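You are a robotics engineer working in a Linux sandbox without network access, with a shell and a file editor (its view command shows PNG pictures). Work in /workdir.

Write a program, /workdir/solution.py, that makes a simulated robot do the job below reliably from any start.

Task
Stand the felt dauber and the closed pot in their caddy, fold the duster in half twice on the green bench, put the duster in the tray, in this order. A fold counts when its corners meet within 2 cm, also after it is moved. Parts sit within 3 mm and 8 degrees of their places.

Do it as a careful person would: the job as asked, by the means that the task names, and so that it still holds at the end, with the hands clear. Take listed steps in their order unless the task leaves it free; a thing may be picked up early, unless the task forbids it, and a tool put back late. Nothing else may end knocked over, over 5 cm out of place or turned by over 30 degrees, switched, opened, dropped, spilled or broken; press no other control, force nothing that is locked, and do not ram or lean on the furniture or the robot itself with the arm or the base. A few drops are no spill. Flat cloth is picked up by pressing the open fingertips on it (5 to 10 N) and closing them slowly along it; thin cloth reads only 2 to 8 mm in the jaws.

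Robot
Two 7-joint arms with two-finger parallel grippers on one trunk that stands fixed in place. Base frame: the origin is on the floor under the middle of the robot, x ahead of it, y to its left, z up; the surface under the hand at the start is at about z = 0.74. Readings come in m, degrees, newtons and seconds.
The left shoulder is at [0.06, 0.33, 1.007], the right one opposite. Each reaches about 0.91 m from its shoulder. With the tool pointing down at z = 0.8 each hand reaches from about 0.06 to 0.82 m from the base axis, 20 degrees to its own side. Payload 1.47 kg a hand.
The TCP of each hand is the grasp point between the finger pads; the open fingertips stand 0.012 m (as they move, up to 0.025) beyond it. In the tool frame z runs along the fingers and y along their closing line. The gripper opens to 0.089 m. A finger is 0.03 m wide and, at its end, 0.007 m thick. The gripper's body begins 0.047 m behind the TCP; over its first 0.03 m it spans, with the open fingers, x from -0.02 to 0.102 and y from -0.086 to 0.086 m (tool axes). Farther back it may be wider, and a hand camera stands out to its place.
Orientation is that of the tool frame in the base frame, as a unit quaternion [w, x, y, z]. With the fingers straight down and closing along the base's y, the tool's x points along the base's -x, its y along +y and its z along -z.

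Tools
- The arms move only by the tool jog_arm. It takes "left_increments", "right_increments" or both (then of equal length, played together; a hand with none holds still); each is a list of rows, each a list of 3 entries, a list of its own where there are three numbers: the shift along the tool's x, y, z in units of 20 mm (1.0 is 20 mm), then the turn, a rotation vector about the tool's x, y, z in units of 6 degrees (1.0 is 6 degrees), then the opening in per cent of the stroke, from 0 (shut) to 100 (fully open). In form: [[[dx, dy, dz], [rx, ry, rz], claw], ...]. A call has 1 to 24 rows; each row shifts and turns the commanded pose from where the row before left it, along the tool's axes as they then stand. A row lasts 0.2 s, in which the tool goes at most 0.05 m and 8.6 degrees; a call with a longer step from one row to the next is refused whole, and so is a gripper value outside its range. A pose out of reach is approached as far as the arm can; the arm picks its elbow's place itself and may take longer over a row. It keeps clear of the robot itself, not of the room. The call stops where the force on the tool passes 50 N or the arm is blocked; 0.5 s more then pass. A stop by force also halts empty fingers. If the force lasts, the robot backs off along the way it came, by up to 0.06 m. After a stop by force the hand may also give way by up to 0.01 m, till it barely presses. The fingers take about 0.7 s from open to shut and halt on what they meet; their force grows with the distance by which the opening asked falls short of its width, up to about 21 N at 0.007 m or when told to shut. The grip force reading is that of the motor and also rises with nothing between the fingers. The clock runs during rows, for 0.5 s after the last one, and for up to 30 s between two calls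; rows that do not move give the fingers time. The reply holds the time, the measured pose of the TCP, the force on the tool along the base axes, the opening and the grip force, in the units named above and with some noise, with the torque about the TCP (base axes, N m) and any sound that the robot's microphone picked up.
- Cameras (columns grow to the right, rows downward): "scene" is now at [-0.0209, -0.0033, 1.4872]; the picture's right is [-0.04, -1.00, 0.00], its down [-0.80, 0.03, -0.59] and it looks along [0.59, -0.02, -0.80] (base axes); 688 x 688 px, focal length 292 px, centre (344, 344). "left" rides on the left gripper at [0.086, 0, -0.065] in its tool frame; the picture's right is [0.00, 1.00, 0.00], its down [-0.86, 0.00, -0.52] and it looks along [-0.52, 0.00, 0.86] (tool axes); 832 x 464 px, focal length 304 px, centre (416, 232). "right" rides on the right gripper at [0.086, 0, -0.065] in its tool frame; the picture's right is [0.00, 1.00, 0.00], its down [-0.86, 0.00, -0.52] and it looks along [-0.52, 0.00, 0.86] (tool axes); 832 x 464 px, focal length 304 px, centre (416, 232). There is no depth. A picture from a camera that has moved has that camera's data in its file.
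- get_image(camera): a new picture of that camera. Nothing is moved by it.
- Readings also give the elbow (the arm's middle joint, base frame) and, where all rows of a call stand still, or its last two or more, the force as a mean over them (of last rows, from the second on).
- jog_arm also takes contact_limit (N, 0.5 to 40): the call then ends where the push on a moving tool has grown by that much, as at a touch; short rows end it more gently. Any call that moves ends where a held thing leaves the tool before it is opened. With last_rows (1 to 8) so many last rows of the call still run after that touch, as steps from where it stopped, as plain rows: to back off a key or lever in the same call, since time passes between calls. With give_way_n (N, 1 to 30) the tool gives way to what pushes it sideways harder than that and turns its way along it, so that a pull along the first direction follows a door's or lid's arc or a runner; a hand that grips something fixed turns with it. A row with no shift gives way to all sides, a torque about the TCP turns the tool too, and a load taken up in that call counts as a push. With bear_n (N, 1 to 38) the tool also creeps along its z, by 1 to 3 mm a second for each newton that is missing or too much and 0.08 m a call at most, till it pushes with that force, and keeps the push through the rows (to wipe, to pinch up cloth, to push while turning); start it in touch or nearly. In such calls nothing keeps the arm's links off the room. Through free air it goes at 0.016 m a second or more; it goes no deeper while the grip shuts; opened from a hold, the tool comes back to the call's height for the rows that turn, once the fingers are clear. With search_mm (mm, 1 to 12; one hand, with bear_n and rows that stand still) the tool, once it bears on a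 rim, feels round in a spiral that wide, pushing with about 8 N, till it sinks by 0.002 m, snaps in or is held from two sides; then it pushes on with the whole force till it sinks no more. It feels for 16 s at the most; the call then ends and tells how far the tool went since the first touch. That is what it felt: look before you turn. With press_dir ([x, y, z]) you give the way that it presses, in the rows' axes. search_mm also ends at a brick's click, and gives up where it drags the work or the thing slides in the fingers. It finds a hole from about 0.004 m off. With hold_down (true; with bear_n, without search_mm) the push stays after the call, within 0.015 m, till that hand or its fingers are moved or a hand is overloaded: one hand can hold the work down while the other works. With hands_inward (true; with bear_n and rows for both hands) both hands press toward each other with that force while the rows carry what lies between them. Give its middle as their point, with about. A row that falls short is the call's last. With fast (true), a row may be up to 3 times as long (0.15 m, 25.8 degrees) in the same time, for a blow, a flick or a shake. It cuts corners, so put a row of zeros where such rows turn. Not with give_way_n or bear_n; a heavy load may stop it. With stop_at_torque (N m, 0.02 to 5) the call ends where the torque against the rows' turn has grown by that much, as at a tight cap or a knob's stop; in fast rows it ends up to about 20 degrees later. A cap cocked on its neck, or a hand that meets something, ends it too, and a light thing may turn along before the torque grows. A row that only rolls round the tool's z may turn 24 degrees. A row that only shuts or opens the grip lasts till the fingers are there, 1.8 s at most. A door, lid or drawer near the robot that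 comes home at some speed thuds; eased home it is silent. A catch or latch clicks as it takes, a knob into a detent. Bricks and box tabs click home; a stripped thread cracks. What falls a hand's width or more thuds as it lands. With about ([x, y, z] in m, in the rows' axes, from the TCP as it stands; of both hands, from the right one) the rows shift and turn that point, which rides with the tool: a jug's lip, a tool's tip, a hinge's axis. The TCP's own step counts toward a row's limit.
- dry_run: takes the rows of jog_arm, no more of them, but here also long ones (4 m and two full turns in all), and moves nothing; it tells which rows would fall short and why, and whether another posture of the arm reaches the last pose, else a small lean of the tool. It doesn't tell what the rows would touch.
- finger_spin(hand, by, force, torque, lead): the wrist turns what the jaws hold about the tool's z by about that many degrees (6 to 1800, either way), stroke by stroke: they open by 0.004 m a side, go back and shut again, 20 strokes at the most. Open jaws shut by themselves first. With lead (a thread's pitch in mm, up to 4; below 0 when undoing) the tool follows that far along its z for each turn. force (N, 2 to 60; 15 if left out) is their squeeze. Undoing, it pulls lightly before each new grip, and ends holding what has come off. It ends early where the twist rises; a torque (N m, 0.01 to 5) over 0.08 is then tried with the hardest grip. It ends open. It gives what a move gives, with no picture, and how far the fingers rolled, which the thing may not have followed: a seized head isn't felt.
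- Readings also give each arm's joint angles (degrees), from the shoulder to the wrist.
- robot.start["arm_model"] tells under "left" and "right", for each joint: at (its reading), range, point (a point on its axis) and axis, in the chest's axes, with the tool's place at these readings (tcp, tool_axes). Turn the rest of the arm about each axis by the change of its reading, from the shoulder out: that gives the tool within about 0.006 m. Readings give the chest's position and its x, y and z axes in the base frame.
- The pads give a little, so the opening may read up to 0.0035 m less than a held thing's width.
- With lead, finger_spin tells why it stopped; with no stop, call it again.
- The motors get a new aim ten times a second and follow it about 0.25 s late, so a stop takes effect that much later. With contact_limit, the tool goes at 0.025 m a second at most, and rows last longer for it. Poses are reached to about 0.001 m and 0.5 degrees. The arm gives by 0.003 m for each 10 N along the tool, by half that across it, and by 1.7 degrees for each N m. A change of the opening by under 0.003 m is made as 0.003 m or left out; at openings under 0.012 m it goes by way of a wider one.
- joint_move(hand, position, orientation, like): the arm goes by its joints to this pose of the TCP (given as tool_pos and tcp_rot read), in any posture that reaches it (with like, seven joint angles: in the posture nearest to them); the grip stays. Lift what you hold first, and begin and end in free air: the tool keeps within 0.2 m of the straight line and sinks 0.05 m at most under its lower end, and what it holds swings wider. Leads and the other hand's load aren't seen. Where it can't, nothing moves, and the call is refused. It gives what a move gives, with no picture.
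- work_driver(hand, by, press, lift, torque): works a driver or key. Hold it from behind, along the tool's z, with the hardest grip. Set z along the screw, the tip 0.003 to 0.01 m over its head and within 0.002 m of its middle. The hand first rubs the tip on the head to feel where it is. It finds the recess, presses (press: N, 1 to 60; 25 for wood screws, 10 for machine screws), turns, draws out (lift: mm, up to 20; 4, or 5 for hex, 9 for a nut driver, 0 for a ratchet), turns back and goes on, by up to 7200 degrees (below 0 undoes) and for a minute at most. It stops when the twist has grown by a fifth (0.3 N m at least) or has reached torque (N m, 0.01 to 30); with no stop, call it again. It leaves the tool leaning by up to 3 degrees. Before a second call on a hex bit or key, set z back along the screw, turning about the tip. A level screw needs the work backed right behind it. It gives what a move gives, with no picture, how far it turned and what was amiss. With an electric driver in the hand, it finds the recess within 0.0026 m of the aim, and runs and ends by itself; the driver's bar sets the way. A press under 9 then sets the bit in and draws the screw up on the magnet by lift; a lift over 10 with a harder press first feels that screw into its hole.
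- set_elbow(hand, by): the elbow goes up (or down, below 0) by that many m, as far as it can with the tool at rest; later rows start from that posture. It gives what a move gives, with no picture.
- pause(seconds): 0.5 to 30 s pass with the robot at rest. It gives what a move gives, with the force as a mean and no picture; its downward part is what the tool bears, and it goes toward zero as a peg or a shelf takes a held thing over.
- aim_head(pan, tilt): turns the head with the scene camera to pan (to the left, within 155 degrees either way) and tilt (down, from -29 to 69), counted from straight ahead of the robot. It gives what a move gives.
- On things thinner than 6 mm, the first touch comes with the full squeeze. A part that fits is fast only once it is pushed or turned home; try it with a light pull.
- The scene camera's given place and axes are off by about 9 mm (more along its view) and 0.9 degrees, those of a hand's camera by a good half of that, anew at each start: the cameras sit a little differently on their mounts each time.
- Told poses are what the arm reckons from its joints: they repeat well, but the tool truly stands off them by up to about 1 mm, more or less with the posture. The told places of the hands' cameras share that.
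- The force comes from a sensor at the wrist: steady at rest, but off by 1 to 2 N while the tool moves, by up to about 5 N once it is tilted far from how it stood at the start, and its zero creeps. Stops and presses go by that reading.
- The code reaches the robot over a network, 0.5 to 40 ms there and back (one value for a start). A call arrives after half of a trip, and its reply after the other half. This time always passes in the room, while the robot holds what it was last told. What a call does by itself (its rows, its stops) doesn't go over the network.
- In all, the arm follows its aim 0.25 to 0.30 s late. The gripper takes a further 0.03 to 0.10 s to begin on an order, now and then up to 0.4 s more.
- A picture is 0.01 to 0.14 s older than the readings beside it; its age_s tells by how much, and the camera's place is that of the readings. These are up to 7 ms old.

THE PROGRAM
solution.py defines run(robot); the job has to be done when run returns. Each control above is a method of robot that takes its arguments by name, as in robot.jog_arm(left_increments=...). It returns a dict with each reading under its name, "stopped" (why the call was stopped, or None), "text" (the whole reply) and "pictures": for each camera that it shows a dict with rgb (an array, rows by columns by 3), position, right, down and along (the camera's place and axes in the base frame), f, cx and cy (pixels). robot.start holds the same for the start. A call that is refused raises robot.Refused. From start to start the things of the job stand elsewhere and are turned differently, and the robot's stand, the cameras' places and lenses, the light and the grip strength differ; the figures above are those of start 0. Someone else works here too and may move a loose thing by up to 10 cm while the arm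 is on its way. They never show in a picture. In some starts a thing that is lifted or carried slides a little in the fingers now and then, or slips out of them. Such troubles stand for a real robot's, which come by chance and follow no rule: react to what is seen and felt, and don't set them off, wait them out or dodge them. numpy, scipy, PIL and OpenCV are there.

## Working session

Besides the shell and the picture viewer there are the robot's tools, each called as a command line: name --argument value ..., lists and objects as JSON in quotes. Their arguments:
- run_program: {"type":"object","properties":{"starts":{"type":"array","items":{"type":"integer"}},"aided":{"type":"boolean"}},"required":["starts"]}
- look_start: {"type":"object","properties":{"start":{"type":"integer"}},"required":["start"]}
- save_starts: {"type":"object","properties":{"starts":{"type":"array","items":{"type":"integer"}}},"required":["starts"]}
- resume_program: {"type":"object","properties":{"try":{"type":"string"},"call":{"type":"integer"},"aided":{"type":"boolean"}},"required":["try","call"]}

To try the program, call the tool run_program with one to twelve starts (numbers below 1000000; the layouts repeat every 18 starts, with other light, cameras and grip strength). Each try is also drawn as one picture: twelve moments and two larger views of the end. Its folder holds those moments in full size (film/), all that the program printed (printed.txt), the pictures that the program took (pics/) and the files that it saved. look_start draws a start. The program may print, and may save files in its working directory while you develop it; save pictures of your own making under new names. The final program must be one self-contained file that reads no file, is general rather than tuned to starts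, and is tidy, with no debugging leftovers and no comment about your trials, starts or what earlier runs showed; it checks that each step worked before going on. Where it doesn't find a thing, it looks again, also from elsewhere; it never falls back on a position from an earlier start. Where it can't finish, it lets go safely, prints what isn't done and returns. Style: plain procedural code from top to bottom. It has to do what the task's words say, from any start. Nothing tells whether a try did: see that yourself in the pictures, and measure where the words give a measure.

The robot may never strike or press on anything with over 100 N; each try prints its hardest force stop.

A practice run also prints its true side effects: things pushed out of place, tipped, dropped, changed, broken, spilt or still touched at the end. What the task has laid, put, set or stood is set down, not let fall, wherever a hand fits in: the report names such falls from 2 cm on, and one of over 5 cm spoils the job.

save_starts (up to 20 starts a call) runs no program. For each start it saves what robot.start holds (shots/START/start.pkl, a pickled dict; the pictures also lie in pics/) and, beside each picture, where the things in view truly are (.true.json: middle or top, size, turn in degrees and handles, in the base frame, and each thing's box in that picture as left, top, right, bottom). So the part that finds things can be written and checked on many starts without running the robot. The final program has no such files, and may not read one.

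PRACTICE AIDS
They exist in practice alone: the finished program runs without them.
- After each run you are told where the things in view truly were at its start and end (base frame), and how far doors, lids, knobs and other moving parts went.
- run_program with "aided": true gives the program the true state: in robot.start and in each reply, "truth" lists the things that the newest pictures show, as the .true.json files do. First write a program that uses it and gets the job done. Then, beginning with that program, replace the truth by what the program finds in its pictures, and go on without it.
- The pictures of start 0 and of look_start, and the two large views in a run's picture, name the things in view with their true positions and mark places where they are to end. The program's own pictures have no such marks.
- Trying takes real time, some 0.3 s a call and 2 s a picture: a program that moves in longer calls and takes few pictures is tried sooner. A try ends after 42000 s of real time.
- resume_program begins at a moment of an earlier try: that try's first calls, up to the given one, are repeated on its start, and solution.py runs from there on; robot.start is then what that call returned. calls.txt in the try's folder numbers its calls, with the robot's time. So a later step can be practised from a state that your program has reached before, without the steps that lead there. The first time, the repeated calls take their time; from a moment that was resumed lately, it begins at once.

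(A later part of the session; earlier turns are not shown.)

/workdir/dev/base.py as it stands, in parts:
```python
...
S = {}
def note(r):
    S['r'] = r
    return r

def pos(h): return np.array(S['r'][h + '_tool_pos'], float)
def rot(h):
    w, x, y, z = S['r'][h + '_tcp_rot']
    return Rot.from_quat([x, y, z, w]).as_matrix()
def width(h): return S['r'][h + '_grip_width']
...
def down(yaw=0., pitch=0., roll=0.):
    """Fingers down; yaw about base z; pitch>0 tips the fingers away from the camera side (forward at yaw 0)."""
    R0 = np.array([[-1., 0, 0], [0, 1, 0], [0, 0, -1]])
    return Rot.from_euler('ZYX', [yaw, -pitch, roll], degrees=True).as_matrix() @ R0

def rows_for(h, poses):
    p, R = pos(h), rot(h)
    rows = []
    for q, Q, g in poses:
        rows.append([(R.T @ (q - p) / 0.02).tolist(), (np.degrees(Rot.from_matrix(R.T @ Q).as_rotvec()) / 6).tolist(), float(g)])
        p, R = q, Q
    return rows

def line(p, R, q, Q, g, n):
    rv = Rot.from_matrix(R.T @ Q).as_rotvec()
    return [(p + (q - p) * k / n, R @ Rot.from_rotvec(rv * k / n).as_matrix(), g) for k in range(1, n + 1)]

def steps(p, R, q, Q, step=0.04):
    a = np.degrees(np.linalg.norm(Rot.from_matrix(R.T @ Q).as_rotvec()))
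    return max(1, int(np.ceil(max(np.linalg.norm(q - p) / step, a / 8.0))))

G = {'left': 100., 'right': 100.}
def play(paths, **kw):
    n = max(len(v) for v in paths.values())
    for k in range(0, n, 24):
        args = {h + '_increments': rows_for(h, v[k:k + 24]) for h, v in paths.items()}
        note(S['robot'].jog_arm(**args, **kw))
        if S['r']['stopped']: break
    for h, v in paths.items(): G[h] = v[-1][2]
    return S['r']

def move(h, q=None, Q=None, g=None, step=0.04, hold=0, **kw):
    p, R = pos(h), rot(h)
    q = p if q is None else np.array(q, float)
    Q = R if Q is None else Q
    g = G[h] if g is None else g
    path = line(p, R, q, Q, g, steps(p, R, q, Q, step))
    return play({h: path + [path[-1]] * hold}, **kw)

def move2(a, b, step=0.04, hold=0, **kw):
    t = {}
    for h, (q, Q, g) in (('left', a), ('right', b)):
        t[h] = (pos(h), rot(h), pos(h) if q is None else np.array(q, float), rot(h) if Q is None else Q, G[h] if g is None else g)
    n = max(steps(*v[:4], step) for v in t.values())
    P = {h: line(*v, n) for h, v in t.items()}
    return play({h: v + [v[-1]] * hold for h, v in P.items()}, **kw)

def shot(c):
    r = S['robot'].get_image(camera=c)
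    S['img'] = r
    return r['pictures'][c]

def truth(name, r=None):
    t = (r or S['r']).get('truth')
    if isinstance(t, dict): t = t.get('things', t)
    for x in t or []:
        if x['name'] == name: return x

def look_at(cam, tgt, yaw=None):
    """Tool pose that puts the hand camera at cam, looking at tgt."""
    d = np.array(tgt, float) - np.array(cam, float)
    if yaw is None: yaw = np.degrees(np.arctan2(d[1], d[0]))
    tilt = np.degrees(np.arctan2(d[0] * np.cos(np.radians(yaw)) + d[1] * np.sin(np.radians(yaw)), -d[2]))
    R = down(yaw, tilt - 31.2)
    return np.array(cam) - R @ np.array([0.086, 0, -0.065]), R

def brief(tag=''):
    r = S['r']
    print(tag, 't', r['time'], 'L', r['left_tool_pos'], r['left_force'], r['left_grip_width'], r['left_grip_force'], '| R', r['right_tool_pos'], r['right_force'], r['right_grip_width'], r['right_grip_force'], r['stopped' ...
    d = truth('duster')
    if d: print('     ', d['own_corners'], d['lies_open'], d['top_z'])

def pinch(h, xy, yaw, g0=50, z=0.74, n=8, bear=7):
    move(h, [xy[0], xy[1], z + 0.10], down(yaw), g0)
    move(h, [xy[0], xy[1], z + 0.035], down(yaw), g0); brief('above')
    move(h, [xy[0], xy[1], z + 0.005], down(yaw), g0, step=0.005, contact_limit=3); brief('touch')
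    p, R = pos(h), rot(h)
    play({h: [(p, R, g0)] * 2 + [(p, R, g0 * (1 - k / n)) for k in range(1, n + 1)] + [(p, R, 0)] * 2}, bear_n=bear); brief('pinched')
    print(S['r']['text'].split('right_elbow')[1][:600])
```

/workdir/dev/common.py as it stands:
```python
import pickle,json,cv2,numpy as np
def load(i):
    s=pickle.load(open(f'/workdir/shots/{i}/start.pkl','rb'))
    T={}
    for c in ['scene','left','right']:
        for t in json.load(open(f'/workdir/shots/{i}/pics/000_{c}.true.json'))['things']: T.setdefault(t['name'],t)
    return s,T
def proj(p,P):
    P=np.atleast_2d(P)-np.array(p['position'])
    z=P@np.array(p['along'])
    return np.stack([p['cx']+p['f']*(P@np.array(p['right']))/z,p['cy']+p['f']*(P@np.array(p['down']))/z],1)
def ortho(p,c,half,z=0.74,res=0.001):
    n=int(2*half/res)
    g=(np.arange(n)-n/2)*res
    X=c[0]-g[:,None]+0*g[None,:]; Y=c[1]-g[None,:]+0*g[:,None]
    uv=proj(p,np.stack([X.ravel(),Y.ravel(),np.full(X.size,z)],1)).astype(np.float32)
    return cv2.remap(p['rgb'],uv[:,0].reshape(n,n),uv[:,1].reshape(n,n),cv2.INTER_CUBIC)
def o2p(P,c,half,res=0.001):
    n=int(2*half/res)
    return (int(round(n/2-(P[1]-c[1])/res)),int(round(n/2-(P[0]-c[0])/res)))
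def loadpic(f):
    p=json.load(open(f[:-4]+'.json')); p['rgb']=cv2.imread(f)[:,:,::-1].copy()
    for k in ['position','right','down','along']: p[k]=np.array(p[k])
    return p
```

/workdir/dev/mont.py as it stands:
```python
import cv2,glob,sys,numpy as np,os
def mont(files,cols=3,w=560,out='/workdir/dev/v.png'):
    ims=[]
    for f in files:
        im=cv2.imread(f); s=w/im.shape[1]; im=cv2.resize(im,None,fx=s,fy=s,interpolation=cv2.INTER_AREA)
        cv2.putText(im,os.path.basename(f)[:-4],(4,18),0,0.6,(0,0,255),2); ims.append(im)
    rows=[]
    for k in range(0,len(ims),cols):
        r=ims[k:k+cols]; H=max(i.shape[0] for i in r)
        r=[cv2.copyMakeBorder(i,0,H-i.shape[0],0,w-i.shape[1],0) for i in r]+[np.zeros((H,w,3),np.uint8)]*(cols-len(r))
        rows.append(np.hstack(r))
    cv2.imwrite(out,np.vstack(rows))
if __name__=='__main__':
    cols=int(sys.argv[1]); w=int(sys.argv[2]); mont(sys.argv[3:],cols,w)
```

run_program --starts '[3]' --aided true

```text
start 3: the program ran to its end; ended at 33 s after 34 calls; force stops 0; side effects: wx cloth is still touched; picture: runs/004_start3/film.png
truly, at the start (base frame, m): caddy middle [0.4, -0.1, 0.748], turned -90.0 degrees; turned pot middle [0.301, -0.05, 0.759], turned 38.0 degrees; turned lid middle [0.372, 0.063, 0.756], turned -110.0 degrees; felt dauber middle [0.384, -0.203, 0.767], turned 22.0 degrees; duster middle [0.463, 0.233, 0.756], its own corners [[0.508, 0.251, 0.741], [0.549, 0.168, 0.761], [0.335, 0.225, 0.741], [0.469, 0.322, 0.741]], 29% lying open; green bench top [0.59, -0.22, 0.74], turned 180.0 degrees; tray top [0.589, -0.086, 0.745], turned -80.0 degrees; maple pillar middle [0.362, -0.273, 0.822], turned -90.0 degrees; maple pillar middle [0.362, -0.321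, 0.822], turned -90.0 degrees; maple pillar middle [0.362, -0.369, 0.822], turned -90.0 degrees; red candle middle [0.308, -0.273, 0.78], turned -90.0 degrees; red candle middle [0.308, -0.321, 0.78], turned -90.0 degrees; maple pillar middle [0.362, -0.417, 0.822], turned -90.0 degrees; vane wheel middle [0.528, -0.33, 0.763], turned -90.0 degrees; pillar rack middle [0.335, -0.345, 0.752], turned -90.0 degrees; red candle middle [0.308, -0.369, 0.78], turned -90.0 degrees
truly, at the end (base frame, m): caddy middle [0.4, -0.1, 0.748], turned -90.0 degrees; turned pot middle [0.301, -0.05, 0.759], turned 38.0 degrees; turned lid middle [0.372, 0.063, 0.756], turned -110.0 degrees; felt dauber middle [0.384, -0.203, 0.767], turned 22.0 degrees; duster middle [0.509, 0.254, 1.037], its own corners [[0.42, 0.302, 0.972], [0.5, 0.273, 0.833], [0.527, 0.209, 0.983], [0.505, 0.251, 1.224]], 13% lying open; green bench top [0.59, -0.22, 0.74], turned 180.0 degrees; tray top [0.589, -0.086, 0.745], turned -80.0 degrees; maple pillar middle [0.362, -0.273, 0.822], turned -90.0 degrees; maple pillar middle [0.362, -0.321, 0.822], turned -90.0 degrees; red candle middle [0.308, -0.273, 0.78], turned -90.0 degrees; maple pillar middle [0.362, -0.369, 0.822], turned -90.0 degrees; red candle middle [0.308, -0.321, 0.78], turned -90.0 degrees; tray middle [0.589, -0.086, 0.755], turned -80.0 degrees; maple pillar middle [0.362, -0.417, 0.822], turned -90.0 degrees
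truly, parts that move: postal carton right wall turns from 90 (shut) to 0 (open) degrees: 2 at the start, 2 to 2 on the way, 2 at the end
e, as far along as the tool got
      [[0.508, 0.251, 0.741], [0.549, 0.168, 0.761], [0.335, 0.225, 0.741], [0.469, 0.322, 0.74]] 0.29 0.795
pinched t 9.4 L [0.4615, 0.298, 0.7659] [0.6, -0.5, 4.6] 0.0019 25.2 | R [0.3905, 0.0527, 0.9249] [0.3, 0.1, 0.0] 0.0888 0.0 None
      [[0.508, 0.251, 0.741], [0.55, 0.168, 0.761], [0.335, 0.225, 0.741], [0.46, 0.3, 0.74]] 0.3 0.805
: [0.0959, -0.3069, 1.3022]
left joints allow a turn about the tool's z of: [20.0, -360.0]
chest position: [-0.0, 0.0, 1.0069]
chest axes: [[1.0, 0.0, 0.0001], [0.0, 1.0, 0.0001], [-0.0001, -0.0001, 1.0]]
head pan, tilt: [13.8, 51.0]
lift t 11.2 L [0.4602, 0.2988, 0.8131] [-0.3, 0.1, -0.1] 0.0019 25.1 | R [0.3906, 0.0528, 0.9249] [0.3, 0.2, 0.2] 0.0888 0.0 None
      [[0.508, 0.251, 0.741], [0.55, 0.168, 0.761], [0.335, 0.225, 0.741], [0.458, 0.3, 0.787]] 0.3 0.804
lift t 13.7 L [0.5008, 0.2497, 1.0009] [0.1, 0.0, -0.5] 0.0019 24.8 | R [0.3906, 0.0528, 0.9249] [0.5, 0.1, 0.1] 0.0888 0.0 None
      [[0.55, 0.27, 0.741], [0.543, 0.158, 0.75], [0.405, 0.333, 0.741], [0.499, 0.251, 0.975]] 0.18 0.989
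lift t 16.9 L [0.4996, 0.2513, 1.2503] [0.0, -0.1, -0.2] 0.0019 24.5 | R [0.3906, 0.0528, 0.925] [0.4, 0.4, -0.2] 0.0888 0.0 None
      [[0.601, 0.232, 0.972], [0.481, 0.196, 0.837], [0.498, 0.271, 0.975], [0.497, 0.252, 1.224]] 0.14 1.238
 t 18.7 L [0.4998, 0.2508, 1.2499] [0.0, -0.1, -0.3] 0.0019 24.9 | R [0.3815, -0.082, 1.1157] [0.9, 0.5, 0.2] 0.0888 0.0 None
      [[0.589, 0.214, 0.97], [0.475, 0.2, 0.835], [0.498, 0.267, 0.975], [0.498, 0.251, 1.223]] 0.13 1.238
0 t 22.1 L [0.5, 0.2506, 1.2499] [0.1, 0.0, -0.1] 0.0019 24.9 | R [0.3813, -0.0816, 1.1148] [0.7, 0.3, -0.5] 0.0888 0.1 None
      [[0.594, 0.215, 0.971], [0.475, 0.199, 0.836], [0.499, 0.266, 0.975], [0.498, 0.251, 1.223]] 0.14 1.238
60 t 25.7 L [0.5002, 0.251, 1.2499] [-0.4, 0.0, -0.2] 0.0019 24.8 | R [0.3814, -0.0817, 1.1148] [0.5, 0.4, -0.2] 0.0888 0.1 None
      [[0.577, 0.317, 0.971], [0.535, 0.209, 0.836], [0.483, 0.26, 0.975], [0.498, 0.249, 1.224]] 0.13 1.238
120 t 29.4 L [0.5002, 0.2513, 1.25] [-0.3, 0.0, -0.4] 0.0019 25.4 | R [0.3814, -0.0817, 1.1148] [0.3, 0.3, 0.0] 0.0888 0.1 None
      [[0.492, 0.349, 0.971], [0.542, 0.263, 0.834], [0.479, 0.228, 0.978], [0.502, 0.248, 1.224]] 0.13 1.239
180 t 33.1 L [0.5, 0.2512, 1.2498] [0.0, 0.0, -0.2] 0.0019 24.6 | R [0.3814, -0.0816, 1.1148] [0.4, 0.1, 0.0] 0.0888 0.1 None
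      [[0.42, 0.302, 0.972], [0.501, 0.273, 0.832], [0.529, 0.208, 0.983], [0.505, 0.251, 1.224]] 0.13 1.239
```

```bash
cd /workdir; head -14 runs/004_start3/printed.txt | cut -c1-400; python3 dev/mont.py 3 560 $(ls runs/004_start3/pics/*.png | grep -v /000_)
```

```text
 t 2.1 L [0.4534, 0.2037, 1.005] [0.0, 0.0, -0.2] 0.0888 0.0 | R [0.3903, 0.0524, 0.9251] [0.2, 0.2, -0.1] 0.0888 0.0 None
      [[0.508, 0.251, 0.741], [0.549, 0.168, 0.761], [0.335, 0.225, 0.741], [0.469, 0.322, 0.741]] 0.29 0.796
-20.62353138332523
above t 4.7 L [0.4608, 0.2986, 0.774] [-0.1, 0.0, 0.0] 0.0439 0.1 | R [0.3906, 0.0527, 0.9249] [0.5, 0.4, 0.1] 0.0888 0.1 None
      [[0.508, 0.251, 0.741], [0.549, 0.168, 0.761], [0.335, 0.225, 0.741], [0.469, 0.322, 0.741]] 0.29 0.796
touch t 6.1 L [0.4613, 0.2982, 0.7649] [-0.3, 0.5, 1.8] 0.0439 0.0 | R [0.3905, 0.0528, 0.9249] [0.4, 0.1, 0.1] 0.0888 0.0 stopped in row 4 (left hand): the force on the tool changed by as much as was asked; the commanded pose now lies on the row's line, as far along as the tool got
      [[0.508, 0.251, 0.741], [0.549, 0.168, 0.761], [0.335, 0.225, 0.741], [0.469, 0.322, 0.74]] 0.29 0.795
pinched t 9.4 L [0.4615, 0.298, 0.7659] [0.6, -0.5, 4.6] 0.0019 25.2 | R [0.3905, 0.0527, 0.9249] [0.3, 0.1, 0.0] 0.0888 0.0 None
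      [[0.508, 0.251, 0.741], [0.55, 0.168, 0.761], [0.335, 0.225, 0.741], [0.46, 0.3, 0.74]] 0.3 0.805
: [0.0959, -0.3069, 1.3022]
left joints allow a turn about the tool's z of: [20.0, -360.0]
chest position: [-0.0, 0.0, 1.0069]
chest axes: [[1.0, 0.0, 0.0001], [0.0, 1.0, 0.0001], [-0.0001, -0.0001, 1.0]]
head pan, tilt: [13.8, 51.0]
```

View /workdir/dev/v.png

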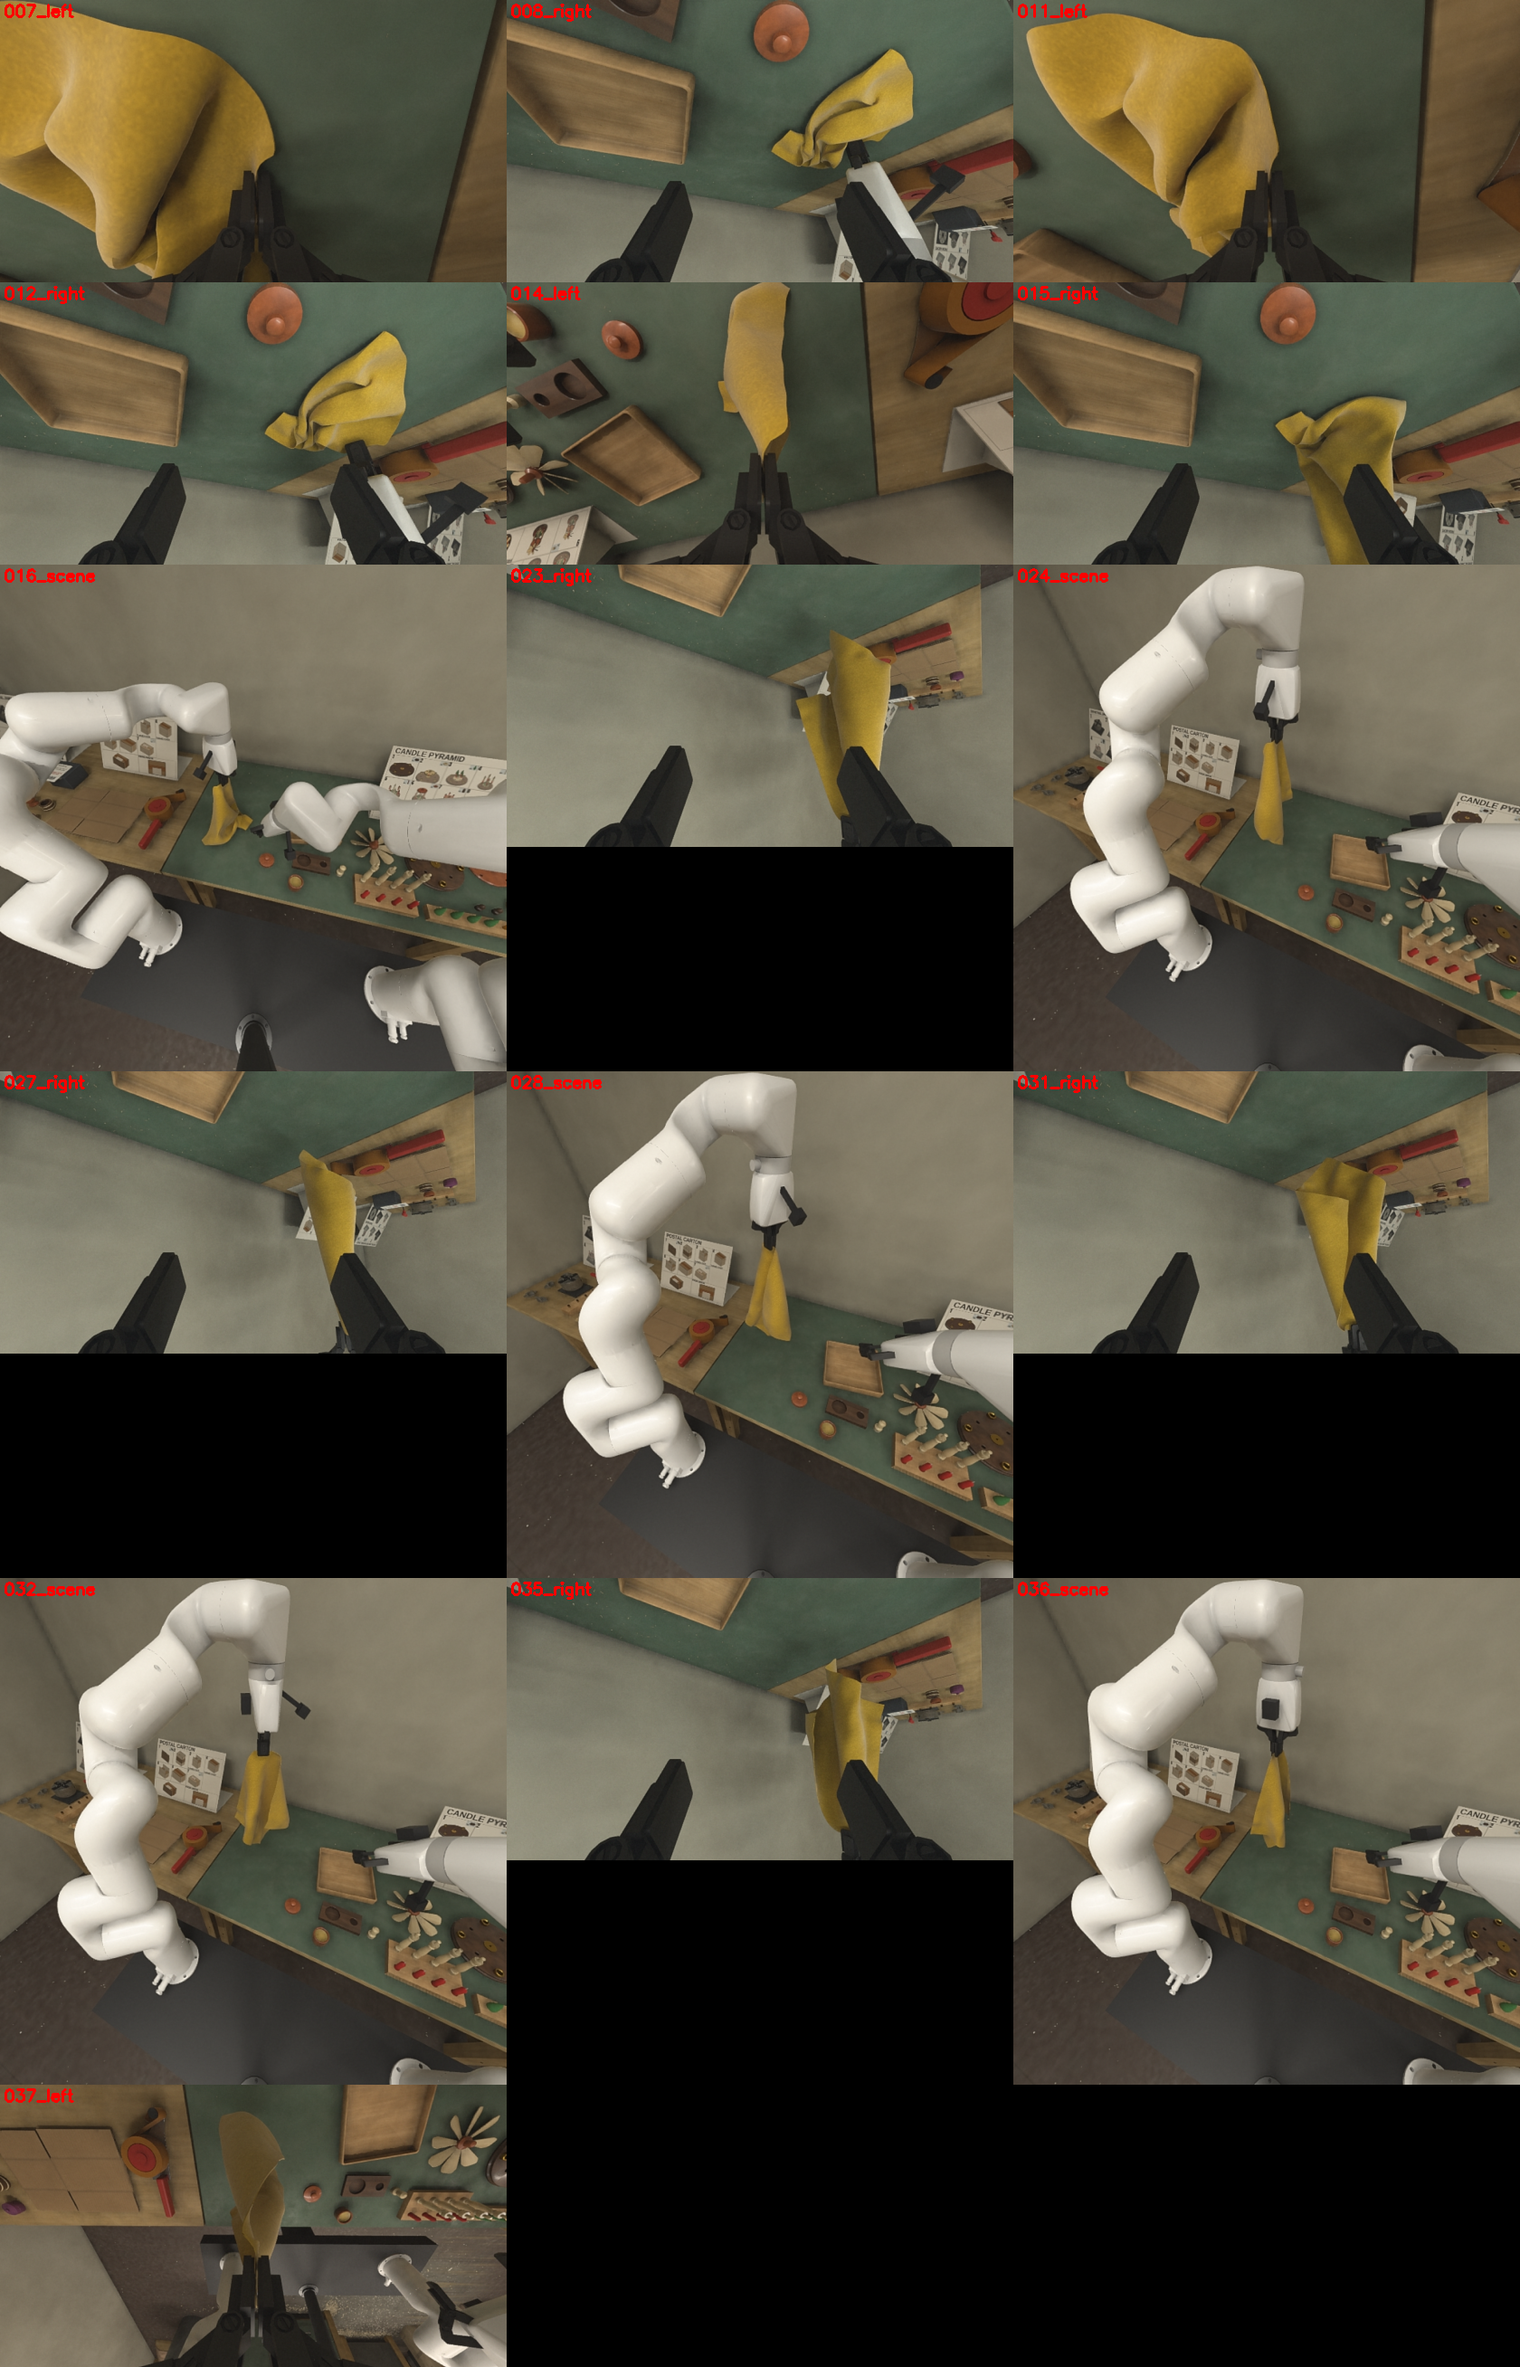

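```bash
cd /workdir; cat runs/004_start3/calls.txt | tr '\n' ';'; cat >> dev/base.py <<'E'

def project(p, P):
    P = np.atleast_2d(P) - np.array(p['position'])
    z = P @ np.array(p['along'])
    return np.stack([p['cx'] + p['f'] * (P @ np.array(p['right'])) / z, p['cy'] + p['f'] * (P @ np.array(p['down'])) / z], 1)

DBG = []
def snap(cam, tag, c=None, half=0.25, res=0.00125, raw=False):
    p = shot(cam); d = truth('duster', S['img'])
    if c is None: c = d['centre']
    n = int(2 * half / res); g = (np.arange(n) - n / 2) * res
    X = c[0] - g[:, None] + 0 * g[None, :]; Y = c[1] - g[None, :] + 0 * g[:, None]
    uv = project(p, np.stack([X.ravel(), Y.ravel(), np.full(X.size, 0.742)], 1)).astype(np.float32)
    im = cv2.remap(p['rgb'], uv[:, 0].reshape(n, n), uv[:, 1].reshape(n, n), cv2.INTER_LINEAR)[:, :, ::-1].copy()
    if raw:
        im = p['rgb'][:, :, ::-1]; h, w = im.shape[:2]; im = cv2.resize(im[:, (w - h) // 2:(w + h) // 2], (n, n), interpolation=cv2.INTER_AREA)
    elif d:
        for k, q in enumerate(d['own_corners']):
            u = (int(n / 2 - (q[1] - c[1]) / res), int(n / 2 - (q[0] - c[0]) / res))
            cv2.circle(im, u, 3, (255, 0, 0), 1); cv2.putText(im, str(k), (u[0] + 5, u[1]), 0, 0.5, (255, 0, 0), 1)
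    cv2.putText(im, str(tag) + (' %.2f' % d['lies_open'] if d else ''), (4, 16), 0, 0.55, (0, 0, 255), 2)
    DBG.append(cv2.resize(im, (400, 400)))
    r = DBG + [np.zeros((400, 400, 3), np.uint8)] * (-len(DBG) % 4)
    cv2.imwrite('dbg.jpg', np.vstack([np.hstack(r[k:k + 4]) for k in range(0, len(r), 4)]))
    return p

def path(h, pts, step=0.02):
    p, R = pos(h), rot(h); out = []
    for q, Q, g in pts:
        q = p if q is None else np.array(q, float); Q = R if Q is None else Q
        out += line(p, R, q, Q, G[h] if g is None else g, steps(p, R, q, Q, step)); p, R = q, Q
    return out
E
cat > dev/e3.py <<'E'
def run(robot):
    S['robot']=robot; note(robot.start); G['left']=0
    t0=time.time()
    home=([0.45,-0.15,1.12],down(0))
    for y in (0,90,180,270):
        move('right',*home)
        if y>0: move('left',[0.5,0.22,1.19],down(y-45),step=0.03)
        move('left',[0.70,0.22,1.17],down(y),step=0.03); note(robot.pause(seconds=1)); brief(y)
        play({'left':path('left',[([0.68,0.22,1.12],None,0),([0.30,0.22,0.79],None,0)],0.025)}); brief(y)
        q,Q=look_at([0.53,0.12,1.05],[0.53,0.2,0.74],yaw=0)
        move('right',q,Q); 
        snap('right',y,(0.5,0.22))
        print(time.time()-t0)
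    move('right',*home)
E
cat dev/base.py dev/e3.py > solution.py
```

```text
1 2.1 s jog_arm;2 3.8 s jog_arm;3 4.7 s jog_arm;4 6.1 s jog_arm;5 9.4 s jog_arm;6 9.4 s get_image;7 9.4 s get_image;8 11.2 s jog_arm;9 11.2 s get_image;10 11.2 s get_image;11 13.7 s jog_arm;12 13.7 s get_image;13 13.7 s get_image;14 13.8 s get_image;15 16.9 s jog_arm;16 18.7 s jog_arm;17 19.8 s aim_head;18 20.6 s jog_arm;19 22.1 s pause;20 22.1 s get_image;21 22.1 s get_image;22 24.2 s jog_arm;23 25.7 s pause;24 25.7 s get_image;25 25.8 s get_image;26 27.9 s jog_arm;27 29.4 s pause;28 29.4 s get_image;29 29.4 s get_image;30 31.6 s jog_arm;31 33.1 s pause;32 33.1 s get_image;33 33.1 s get_image;34 33.1 s get_image;
```

resume_program --try "004_start3" --call 15 --aided true

```text
start 3: the program crashed; ended at 23 s after 5 calls; force stops 0; side effects: wx cloth is still touched; picture: runs/005_start3/film.png
truly, at the start (base frame, m): caddy middle [0.4, -0.1, 0.748], turned -90.0 degrees; turned pot middle [0.301, -0.05, 0.759], turned 38.0 degrees; turned lid middle [0.372, 0.063, 0.756], turned -110.0 degrees; felt dauber middle [0.384, -0.203, 0.767], turned 22.0 degrees; duster middle [0.463, 0.233, 0.756], its own corners [[0.508, 0.251, 0.741], [0.549, 0.168, 0.761], [0.335, 0.225, 0.741], [0.469, 0.322, 0.741]], 29% lying open; green bench top [0.59, -0.22, 0.74], turned 180.0 degrees; tray top [0.589, -0.086, 0.745], turned -80.0 degrees; maple pillar middle [0.362, -0.273, 0.822], turned -90.0 degrees; maple pillar middle [0.362, -0.321, 0.822], turned -90.0 degrees; maple pillar middle [0.362, -0.369, 0.822], turned -90.0 degrees; red candle middle [0.308, -0.273, 0.78], turned -90.0 degrees; red candle middle [0.308, -0.321, 0.78], turned -90.0 degrees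; maple pillar middle [0.362, -0.417, 0.822], turned -90.0 degrees; vane wheel middle [0.528, -0.33, 0.763], turned -90.0 degrees; pillar rack middle [0.335, -0.345, 0.752], turned -90.0 degrees; red candle middle [0.308, -0.369, 0.78], turned -90.0 degrees
truly, at the end (base frame, m): caddy middle [0.4, -0.1, 0.748], turned -90.0 degrees; turned pot middle [0.301, -0.05, 0.759], turned 38.0 degrees; turned lid middle [0.372, 0.063, 0.756], turned -110.0 degrees; felt dauber middle [0.384, -0.203, 0.767], turned 22.0 degrees; duster middle [0.632, 0.226, 0.943], its own corners [[0.73, 0.192, 0.876], [0.637, 0.171, 0.743], [0.64, 0.246, 0.88], [0.64, 0.229, 1.13]], 14% lying open; green bench top [0.59, -0.22, 0.74], turned 180.0 degrees; tray top [0.589, -0.086, 0.745], turned -80.0 degrees; maple pillar middle [0.362, -0.273, 0.822], turned -90.0 degrees; maple pillar middle [0.362, -0.321, 0.822], turned -90.0 degrees; maple pillar middle [0.362, -0.369, 0.822], turned -90.0 degrees; red candle middle [0.308, -0.273, 0.78], turned -90.0 degrees; tray middle [0.589, -0.086, 0.755], turned -80.0 degrees; red candle middle [0.308, -0.321, 0.78], turned -90.0 degrees; maple pillar middle [0.362, -0.417, 0.822], turned -90.0 degrees; vane wheel middle [0.528, -0.33, 0.763], turned -90.0 degrees; pillar rack middle [0.335, -0.345, 0.752], turned -90.0 degrees
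truly, parts that move: postal carton right wall turns from 90 (shut) to 0 (open) degrees: 2 at the start, 2 to 2 on the way, 2 at the end
0 t 22.0 L [0.595, 0.2369, 1.2107] [0.1, -0.1, -0.3] 0.0019 25.4 | R [0.4493, -0.1499, 1.1205] [-0.1, 0.1, 0.1] 0.0888 0.0 None
      [[0.683, 0.202, 0.931], [0.574, 0.191, 0.795], [0.595, 0.25, 0.936], [0.593, 0.238, 1.184]] 0.13 1.199
Traceback (most recent call last):
  File "solution.py", line 137, in run
    play({'left':path('left',[([0.68,0.22,1.12],None,0),([0.30,0.22,0.79],None,0)],0.025)}); brief(y)
    ~~~~^^^^^^^^^^^^^^^^^^^^^^^^^^^^^^^^^^^^^^^^^^^^^^^^^^^^^^^^^^^^^^^^^^^^^^^^^^^^^^^^^^^
  File "solution.py", line 44, in play
    note(S['robot'].jog_arm(**args, **kw))
         ~~~~~~~~~~~~~~~~~~^^^^^^^^^^^^^^
Refused: row 1 steps farther than a row can; nothing moved
```

```bash
cd /workdir; python3 - <<'E'
s=open('dev/base.py').read()
a=s.index("def rows_for"); b=s.index("def line(")
s=s[:a]+'''CMD = {}
def sync(h): CMD[h] = (pos(h), rot(h))
def begin(robot):
    S['robot'] = robot; note(robot.start); sync('left'); sync('right')
    for h in G: G[h] = 100. if width(h) > 0.08 else (0. if S['r'][h + '_grip_force'] > 5 else width(h) / 0.00089)

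def rows_for(h, poses):
    p, R = CMD[h]
    rows = []
    for q, Q, g in poses:
        rows.append([(R.T @ (q - p) / 0.02).tolist(), (np.degrees(Rot.from_matrix(R.T @ Q).as_rotvec()) / 6).tolist(), float(g)])
        p, R = q, Q
    return rows

'''+s[b:]
a=s.index("def play("); b=s.index("def shot(")
s=s[:a]+'''def play(paths, **kw):
    n = max(len(v) for v in paths.values())
    paths = {h: v + [v[-1]] * (n - len(v)) for h, v in paths.items()}
    for k in range(0, n, 24):
        args = {h + '_increments': rows_for(h, v[k:k + 24]) for h, v in paths.items()}
        r = note(S['robot'].jog_arm(**args, **kw))
        short = 'out of reach' in r['text']
        for h, v in paths.items():
            CMD[h] = v[k:k + 24][-1][:2]; G[h] = v[k:k + 24][-1][2]
            if r['stopped'] or short or 'bear_n' in kw: sync(h)
        if short: print('SHORT', [l for l in r['text'].split('\\n') if 'out of reach' in l])
        if r['stopped'] and 'contact_limit' not in kw: print('STOP', r['stopped'])
        if r['stopped'] or short: break
    return S['r']

def move(h, q=None, Q=None, g=None, step=0.04, hold=0, **kw):
    P = path(h, [(q, Q, g)], step)
    return play({h: P + [P[-1]] * hold}, **kw)

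def path2(pts, step=0.02):
    cur = dict(CMD); out = {'left': [], 'right': []}
    for pair in pts:
        t = {}
        for h, (q, Q, g) in zip(('left', 'right'), pair):
            t[h] = (*cur[h], cur[h][0] if q is None else np.array(q, float), cur[h][1] if Q is None else Q, G[h] if g is None else g)
        n = max(steps(*v[:4], step) for v in t.values())
        for h, v in t.items():
            out[h] += line(*v, n); cur[h] = v[2:4]
    return out

def move2(a, b, step=0.04, hold=0, **kw):
    return play({h: v + [v[-1]] * hold for h, v in path2([(a, b)], step).items()}, **kw)

'''+s[b:]
s=s.replace("    p, R = pos(h), rot(h); out = []","    p, R = CMD[h]; out = []")
s=s.replace("    p, R = pos(h), rot(h)\n    play({h: [(p, R, g0)]","    p, R = CMD[h]\n    play({h: [(p, R, g0)]")
s=s.replace("    print(S['r']['text'].split('right_elbow')[1][:600])\n","")
open('dev/base.py','w').write(s)
E
cat > dev/e3.py <<'E'
def run(robot):
    begin(robot)
    t0=time.time()
    move('right',[0.45,-0.15,1.1],down(-90))
    move('right',[0.45,-0.15,1.1],down(-180,30))
    for y in (0,90,180,270):
        move('right',[0.45,-0.15,1.1],down(-180,-30))
        if y>0: move('left',[0.45,0.24,1.19],down(y-45),step=0.03)
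        move('left',[0.30,0.24,1.17],down(y),step=0.03); note(robot.pause(seconds=1)); brief(y)
        play({'left':path('left',[([0.31,0.24,1.12],None,0),([0.68,0.24,0.79],None,0)],0.025)}); brief(y)
        move('right',[0.42,0.10,0.98],down(-180,-30)); 
        snap('right',y,(0.48,0.22))
        print(time.time()-t0)
E
sed -i 's/down(-180,30))$/down(-180,-30))/' dev/e3.py
cat dev/base.py dev/e3.py > solution.py
```

```text
(no output)
```

resume_program --try "004_start3" --call 15 --aided true

```text
start 3: the program ran to its end; ended at 88 s after 29 calls; force stops 0; side effects: wx cloth is still touched; picture: runs/006_start3/film.png
truly, at the start (base frame, m): caddy middle [0.4, -0.1, 0.748], turned -90.0 degrees; turned pot middle [0.301, -0.05, 0.759], turned 38.0 degrees; turned lid middle [0.372, 0.063, 0.756], turned -110.0 degrees; felt dauber middle [0.384, -0.203, 0.767], turned 22.0 degrees; duster middle [0.463, 0.233, 0.756], its own corners [[0.508, 0.251, 0.741], [0.549, 0.168, 0.761], [0.335, 0.225, 0.741], [0.469, 0.322, 0.741]], 29% lying open; green bench top [0.59, -0.22, 0.74], turned 180.0 degrees; tray top [0.589, -0.086, 0.745], turned -80.0 degrees; maple pillar middle [0.362, -0.273, 0.822], turned -90.0 degrees; maple pillar middle [0.362, -0.321, 0.822], turned -90.0 degrees; maple pillar middle [0.362, -0.369, 0.822], turned -90.0 degrees; red candle middle [0.308, -0.273, 0.78], turned -90.0 degrees; red candle middle [0.308, -0.321, 0.78], turned -90.0 degrees; maple pillar middle [0.362, -0.417, 0.822], turned -90.0 degrees; vane wheel middle [0.528, -0.33, 0.763], turned -90.0 degrees; pillar rack middle [0.335, -0.345, 0.752], turned -90.0 degrees; red candle middle [0.308, -0.369, 0.78], turned -90.0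 degrees
truly, at the end (base frame, m): caddy middle [0.4, -0.1, 0.748], turned -90.0 degrees; turned pot middle [0.301, -0.05, 0.759], turned 38.0 degrees; turned lid middle [0.372, 0.063, 0.756], turned -110.0 degrees; felt dauber middle [0.384, -0.203, 0.767], turned 22.0 degrees; duster middle [0.508, 0.253, 0.753], its own corners [[0.441, 0.106, 0.741], [0.362, 0.246, 0.753], [0.474, 0.262, 0.741], [0.68, 0.249, 0.764]], 52% lying open; green bench top [0.59, -0.22, 0.74], turned 180.0 degrees; tray top [0.589, -0.086, 0.745], turned -80.0 degrees; tray middle [0.589, -0.086, 0.755], turned -80.0 degrees; red tape gun middle [0.454, 0.55, 0.769], turned 0.0 degrees; maple pillar middle [0.362, -0.273, 0.822], turned -90.0 degrees; red candle middle [0.308, -0.273, 0.78], turned -90.0 degrees; maple pillar middle [0.362, -0.321, 0.822], turned -90.0 degrees
0 t 28.2 L [0.3007, 0.2397, 1.1695] [-0.1, 0.1, -0.3] 0.0019 25.1 | R [0.4498, -0.1499, 1.1006] [1.0, 0.1, 0.3] 0.0888 0.2 None
      [[0.394, 0.202, 0.891], [0.282, 0.19, 0.754], [0.293, 0.261, 0.894], [0.299, 0.24, 1.143]] 0.14 1.157
0 t 33.5 L [0.6813, 0.2421, 0.7898] [-0.4, -0.2, -0.1] 0.0019 24.5 | R [0.4501, -0.1501, 1.1003] [0.7, 0.1, 0.4] 0.0888 0.1 None
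      [[0.566, 0.237, 0.741], [0.323, 0.173, 0.741], [0.453, 0.302, 0.741], [0.679, 0.243, 0.764]] 0.44 0.779
55.609941720962524
90 t 45.9 L [0.3005, 0.2394, 1.1693] [0.1, 0.0, -0.3] 0.0019 25.1 | R [0.4505, -0.1497, 1.1008] [0.6, 0.1, 0.1] 0.0888 0.1 None
      [[0.355, 0.298, 0.887], [0.345, 0.211, 0.751], [0.296, 0.227, 0.897], [0.3, 0.236, 1.143]] 0.14 1.158
90 t 51.1 L [0.6808, 0.2426, 0.7894] [0.1, -0.1, -0.4] 0.0019 25.0 | R [0.4505, -0.1497, 1.1008] [0.3, 0.2, 0.2] 0.0888 0.0 None
      [[0.55, 0.337, 0.741], [0.377, 0.22, 0.741], [0.435, 0.177, 0.741], [0.68, 0.239, 0.763]] 0.69 0.778
SHORT ['right hand out of reach, approached as far as the arm can: row 7 (row 7: the arm would meet the other arm; short by 0.017 m and 0.0 degrees)']
108.71244502067566
180 t 62.1 L [0.3, 0.2399, 1.1688] [0.1, -0.1, -0.4] 0.0019 24.7 | R [0.4505, -0.1497, 1.1007] [0.8, 0.1, 0.1] 0.0888 0.0 None
      [[0.232, 0.302, 0.89], [0.287, 0.257, 0.776], [0.333, 0.206, 0.898], [0.305, 0.24, 1.143]] 0.15 1.158
180 t 67.4 L [0.681, 0.242, 0.7899] [0.2, 0.0, -0.3] 0.0019 25.0 | R [0.4505, -0.1497, 1.1007] [0.6, 0.2, -0.1] 0.0888 0.0 None
      [[0.433, 0.282, 0.755], [0.352, 0.233, 0.765], [0.527, 0.254, 0.741], [0.686, 0.242, 0.764]] 0.5 0.779
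SHORT ['right hand out of reach, approached as far as the arm can: row 7 (row 7: the arm would meet the other arm; short by 0.012 m and 0.0 degrees)']
165.9141435623169
270 t 79.9 L [0.2999, 0.2402, 1.1692] [0.1, 0.2, -0.4] 0.0019 25.4 | R [0.4496, -0.1488, 1.0998] [0.3, 0.1, 0.0] 0.0888 0.1 None
      [[0.229, 0.182, 0.894], [0.299, 0.22, 0.774], [0.342, 0.269, 0.895], [0.3, 0.247, 1.143]] 0.13 1.158
270 t 85.2 L [0.6802, 0.2417, 0.7897] [0.2, 0.0, -0.2] 0.0019 25.2 | R [0.4497, -0.149, 1.0997] [0.7, 0.2, 0.2] 0.0888 0.1 None
      [[0.441, 0.106, 0.741], [0.362, 0.246, 0.753], [0.474, 0.262, 0.741], [0.68, 0.249, 0.764]] 0.52 0.784
SHORT ['right hand out of reach, approached as far as the arm can: row 7 (row 7: the arm would meet the other arm; short by 0.01 m and 0.0 degrees)']
225.79932713508606
```

View /workdir/runs/006_start3/dbg.jpg

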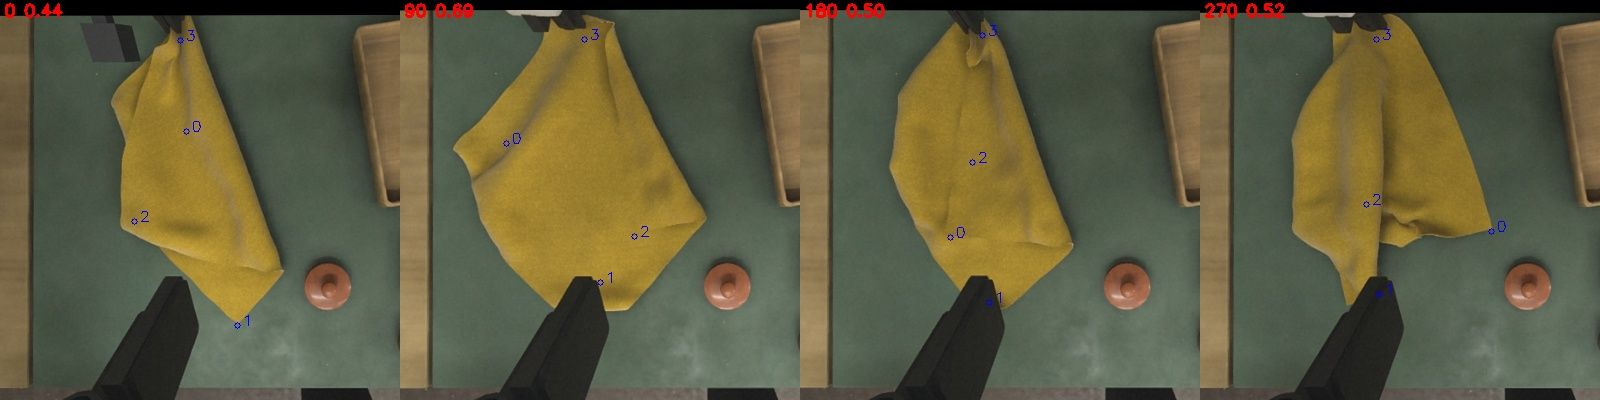

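```bash
python3 -c "import mujoco" 2>&1; which gcc g++ cc clang; python3 -c "import numba" 2>&1; python3 -m pip list 2>/dev/null | head -30
```

```text
Traceback (most recent call last):
  File "<string>", line 1, in <module>
    import numba
ModuleNotFoundError: No module named 'numba'which: no gcc in (/usr/local/sbin:/usr/local/bin:/usr/sbin:/usr/bin:/sbin:/bin)
which: no g++ in (/usr/local/sbin:/usr/local/bin:/usr/sbin:/usr/bin:/sbin:/bin)
which: no cc in (/usr/local/sbin:/usr/local/bin:/usr/sbin:/usr/bin:/sbin:/bin)
which: no clang in (/usr/local/sbin:/usr/local/bin:/usr/sbin:/usr/bin:/sbin:/bin)
```

```bash
cd /workdir; python3 -c "
import sys; sys.path.insert(0,'dev')
from common import *
from scipy.spatial.transform import Rotation as Rot
ims=[]
for i in range(8):
    s,T=load(i)
    for h in ['left','right']:
        p=s['pictures'][h]; w,x,y,z=s[h+'_tcp_rot']; R=Rot.from_quat([x,y,z,w]).as_matrix()
        g=p['rgb'].astype(int).sum(2)
        m=(cv2.GaussianBlur(p['rgb'],(5,5),0).max(2)<45)
        print(i,h,p['f'],p['rgb'].shape,np.round(R.T@(p['position']-s[h+'_tool_pos']),4),np.round(R.T@p['along'],4),np.round(R.T@p['right'],4))
        if h=='left': ims.append(p['rgb'][260:400,200:632,::-1])
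cv2.imwrite('dev/v.png',np.vstack([np.hstack(ims[k:k+2]) for k in range(0,8,2)]))
"
cat > dev/e4.py <<'E'
def run(robot):
    begin(robot)
    log=[]
    def both():
        note(robot.pause(seconds=0.5))
        for h in ('left','right'):
            p=shot(h); log.append((h,{k:v for k,v in S['r'].items() if k not in('pictures',)},p))
    def one(h):
        note(robot.pause(seconds=0.5))
        p=shot(h); log.append((h,{k:v for k,v in S['r'].items() if k not in('pictures',)},p))
    T={n:np.array(truth(n)['centre']) for n in ['caddy','turned pot','turned lid','felt dauber','duster']}
    c=T['caddy']; d=T['duster']
    both()
    move2(([d[0]-0.05,d[1]+0.18,1.03],down(90),100),([c[0],c[1]-0.1,1.03],down(-90),100)); both()
    move2(([d[0]+0.02,d[1]+0.1,1.03],down(180),100),([c[0]+0.05,c[1],1.03],down(-180),100)); both()
    move2(([d[0],d[1]+0.15,0.98],down(180,-25),100),([c[0],c[1],0.98],down(-180,-25),100)); both()
    move2(([d[0],d[1]+0.15,0.93],down(180,0,15),100),([c[0],c[1],0.95],down(-180,0,-15),100)); both()
    move('left',[d[0],d[1]+0.25,1.0],down(180))
    for n in ['caddy','turned pot','turned lid','felt dauber']:
        c=T[n]
        move('right',[c[0]+0.0,c[1],0.87],down(-180,-20)); one('right')
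        move('right',[c[0]+0.0,c[1],0.835],down(-180,0)); one('right')
        if n!='caddy':
            move('right',[c[0]+0.07,c[1],0.835],down(-180,0)); one('right')
    pickle.dump(log,open('log.pkl','wb'))
E
cat dev/base.py dev/e4.py > solution.py
```

```text
0 left 303.6 (464, 832, 3) [ 0.0865  0.0014 -0.0642] [-0.5174  0.0009  0.8558] [-1.0e-04  1.0e+00 -1.1e-03]
0 right 303.6 (464, 832, 3) [ 0.0886 -0.0008 -0.0636] [-0.5182  0.002   0.8553] [ 0.0013  1.     -0.0015]
1 left 303.6 (464, 832, 3) [ 0.0855  0.0003 -0.0645] [-0.5168  0.001   0.8561] [ 1.0e-04  1.0e+00 -1.1e-03]
1 right 303.6 (464, 832, 3) [ 0.0871  0.0014 -0.064 ] [-0.5173  0.0015  0.8558] [ 9.0e-04  1.0e+00 -1.2e-03]
2 left 303.6 (464, 832, 3) [ 0.0863 -0.0014 -0.0645] [-0.5159  0.0009  0.8566] [ 0.      1.     -0.0011]
2 right 303.6 (464, 832, 3) [ 0.0839  0.0003 -0.0638] [-5.163e-01  8.000e-04  8.564e-01] [2.1e-03 1.0e+00 2.0e-04]
3 left 303.6 (464, 832, 3) [ 0.087  -0.001  -0.0645] [-5.178e-01 -1.000e-04  8.555e-01] [-7.e-04  1.e+00 -4.e-04]
3 right 303.6 (464, 832, 3) [ 0.0841 -0.001  -0.0639] [-5.169e-01  6.000e-04  8.561e-01] [-1.e-04  1.e+00 -9.e-04]
4 left 303.6 (464, 832, 3) [ 0.0867  0.0009 -0.0645] [-5.166e-01  2.000e-04  8.563e-01] [6.e-04 1.e+00 2.e-04]
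4 right 303.6 (464, 832, 3) [ 0.088  -0.0014 -0.0637] [-0.5171 -0.0015  0.856 ] [-9.0e-04  1.0e+00  1.1e-03]
5 left 303.6 (464, 832, 3) [ 0.0858 -0.0006 -0.0645] [-0.5176  0.0016  0.8556] [ 1.6e-03  1.0e+00 -9.0e-04]
5 right 303.6 (464, 832, 3) [ 0.0852  0.0012 -0.0638] [-5.168e-01  6.000e-04  8.561e-01] [ 1.e-03  1.e+00 -1.e-04]
6 left 303.6 (464, 832, 3) [ 0.0871 -0.0005 -0.0646] [-5.169e-01  2.000e-04  8.560e-01] [-1.e-04  1.e+00 -1.e-04]
6 right 303.6 (464, 832, 3) [ 0.0851 -0.0012 -0.0641] [-5.165e-01  4.000e-04  8.563e-01] [ 9.e-04  1.e+00 -0.e+00]
7 left 303.6 (464, 832, 3) [ 0.0857 -0.0005 -0.0643] [-0.5174 -0.001   0.8557] [0.0019 1.     0.0023]
7 right 303.6 (464, 832, 3) [ 0.0855  0.0015 -0.0641] [-5.167e-01 -6.000e-04  8.562e-01] [0.0012 1.     0.0015]
```

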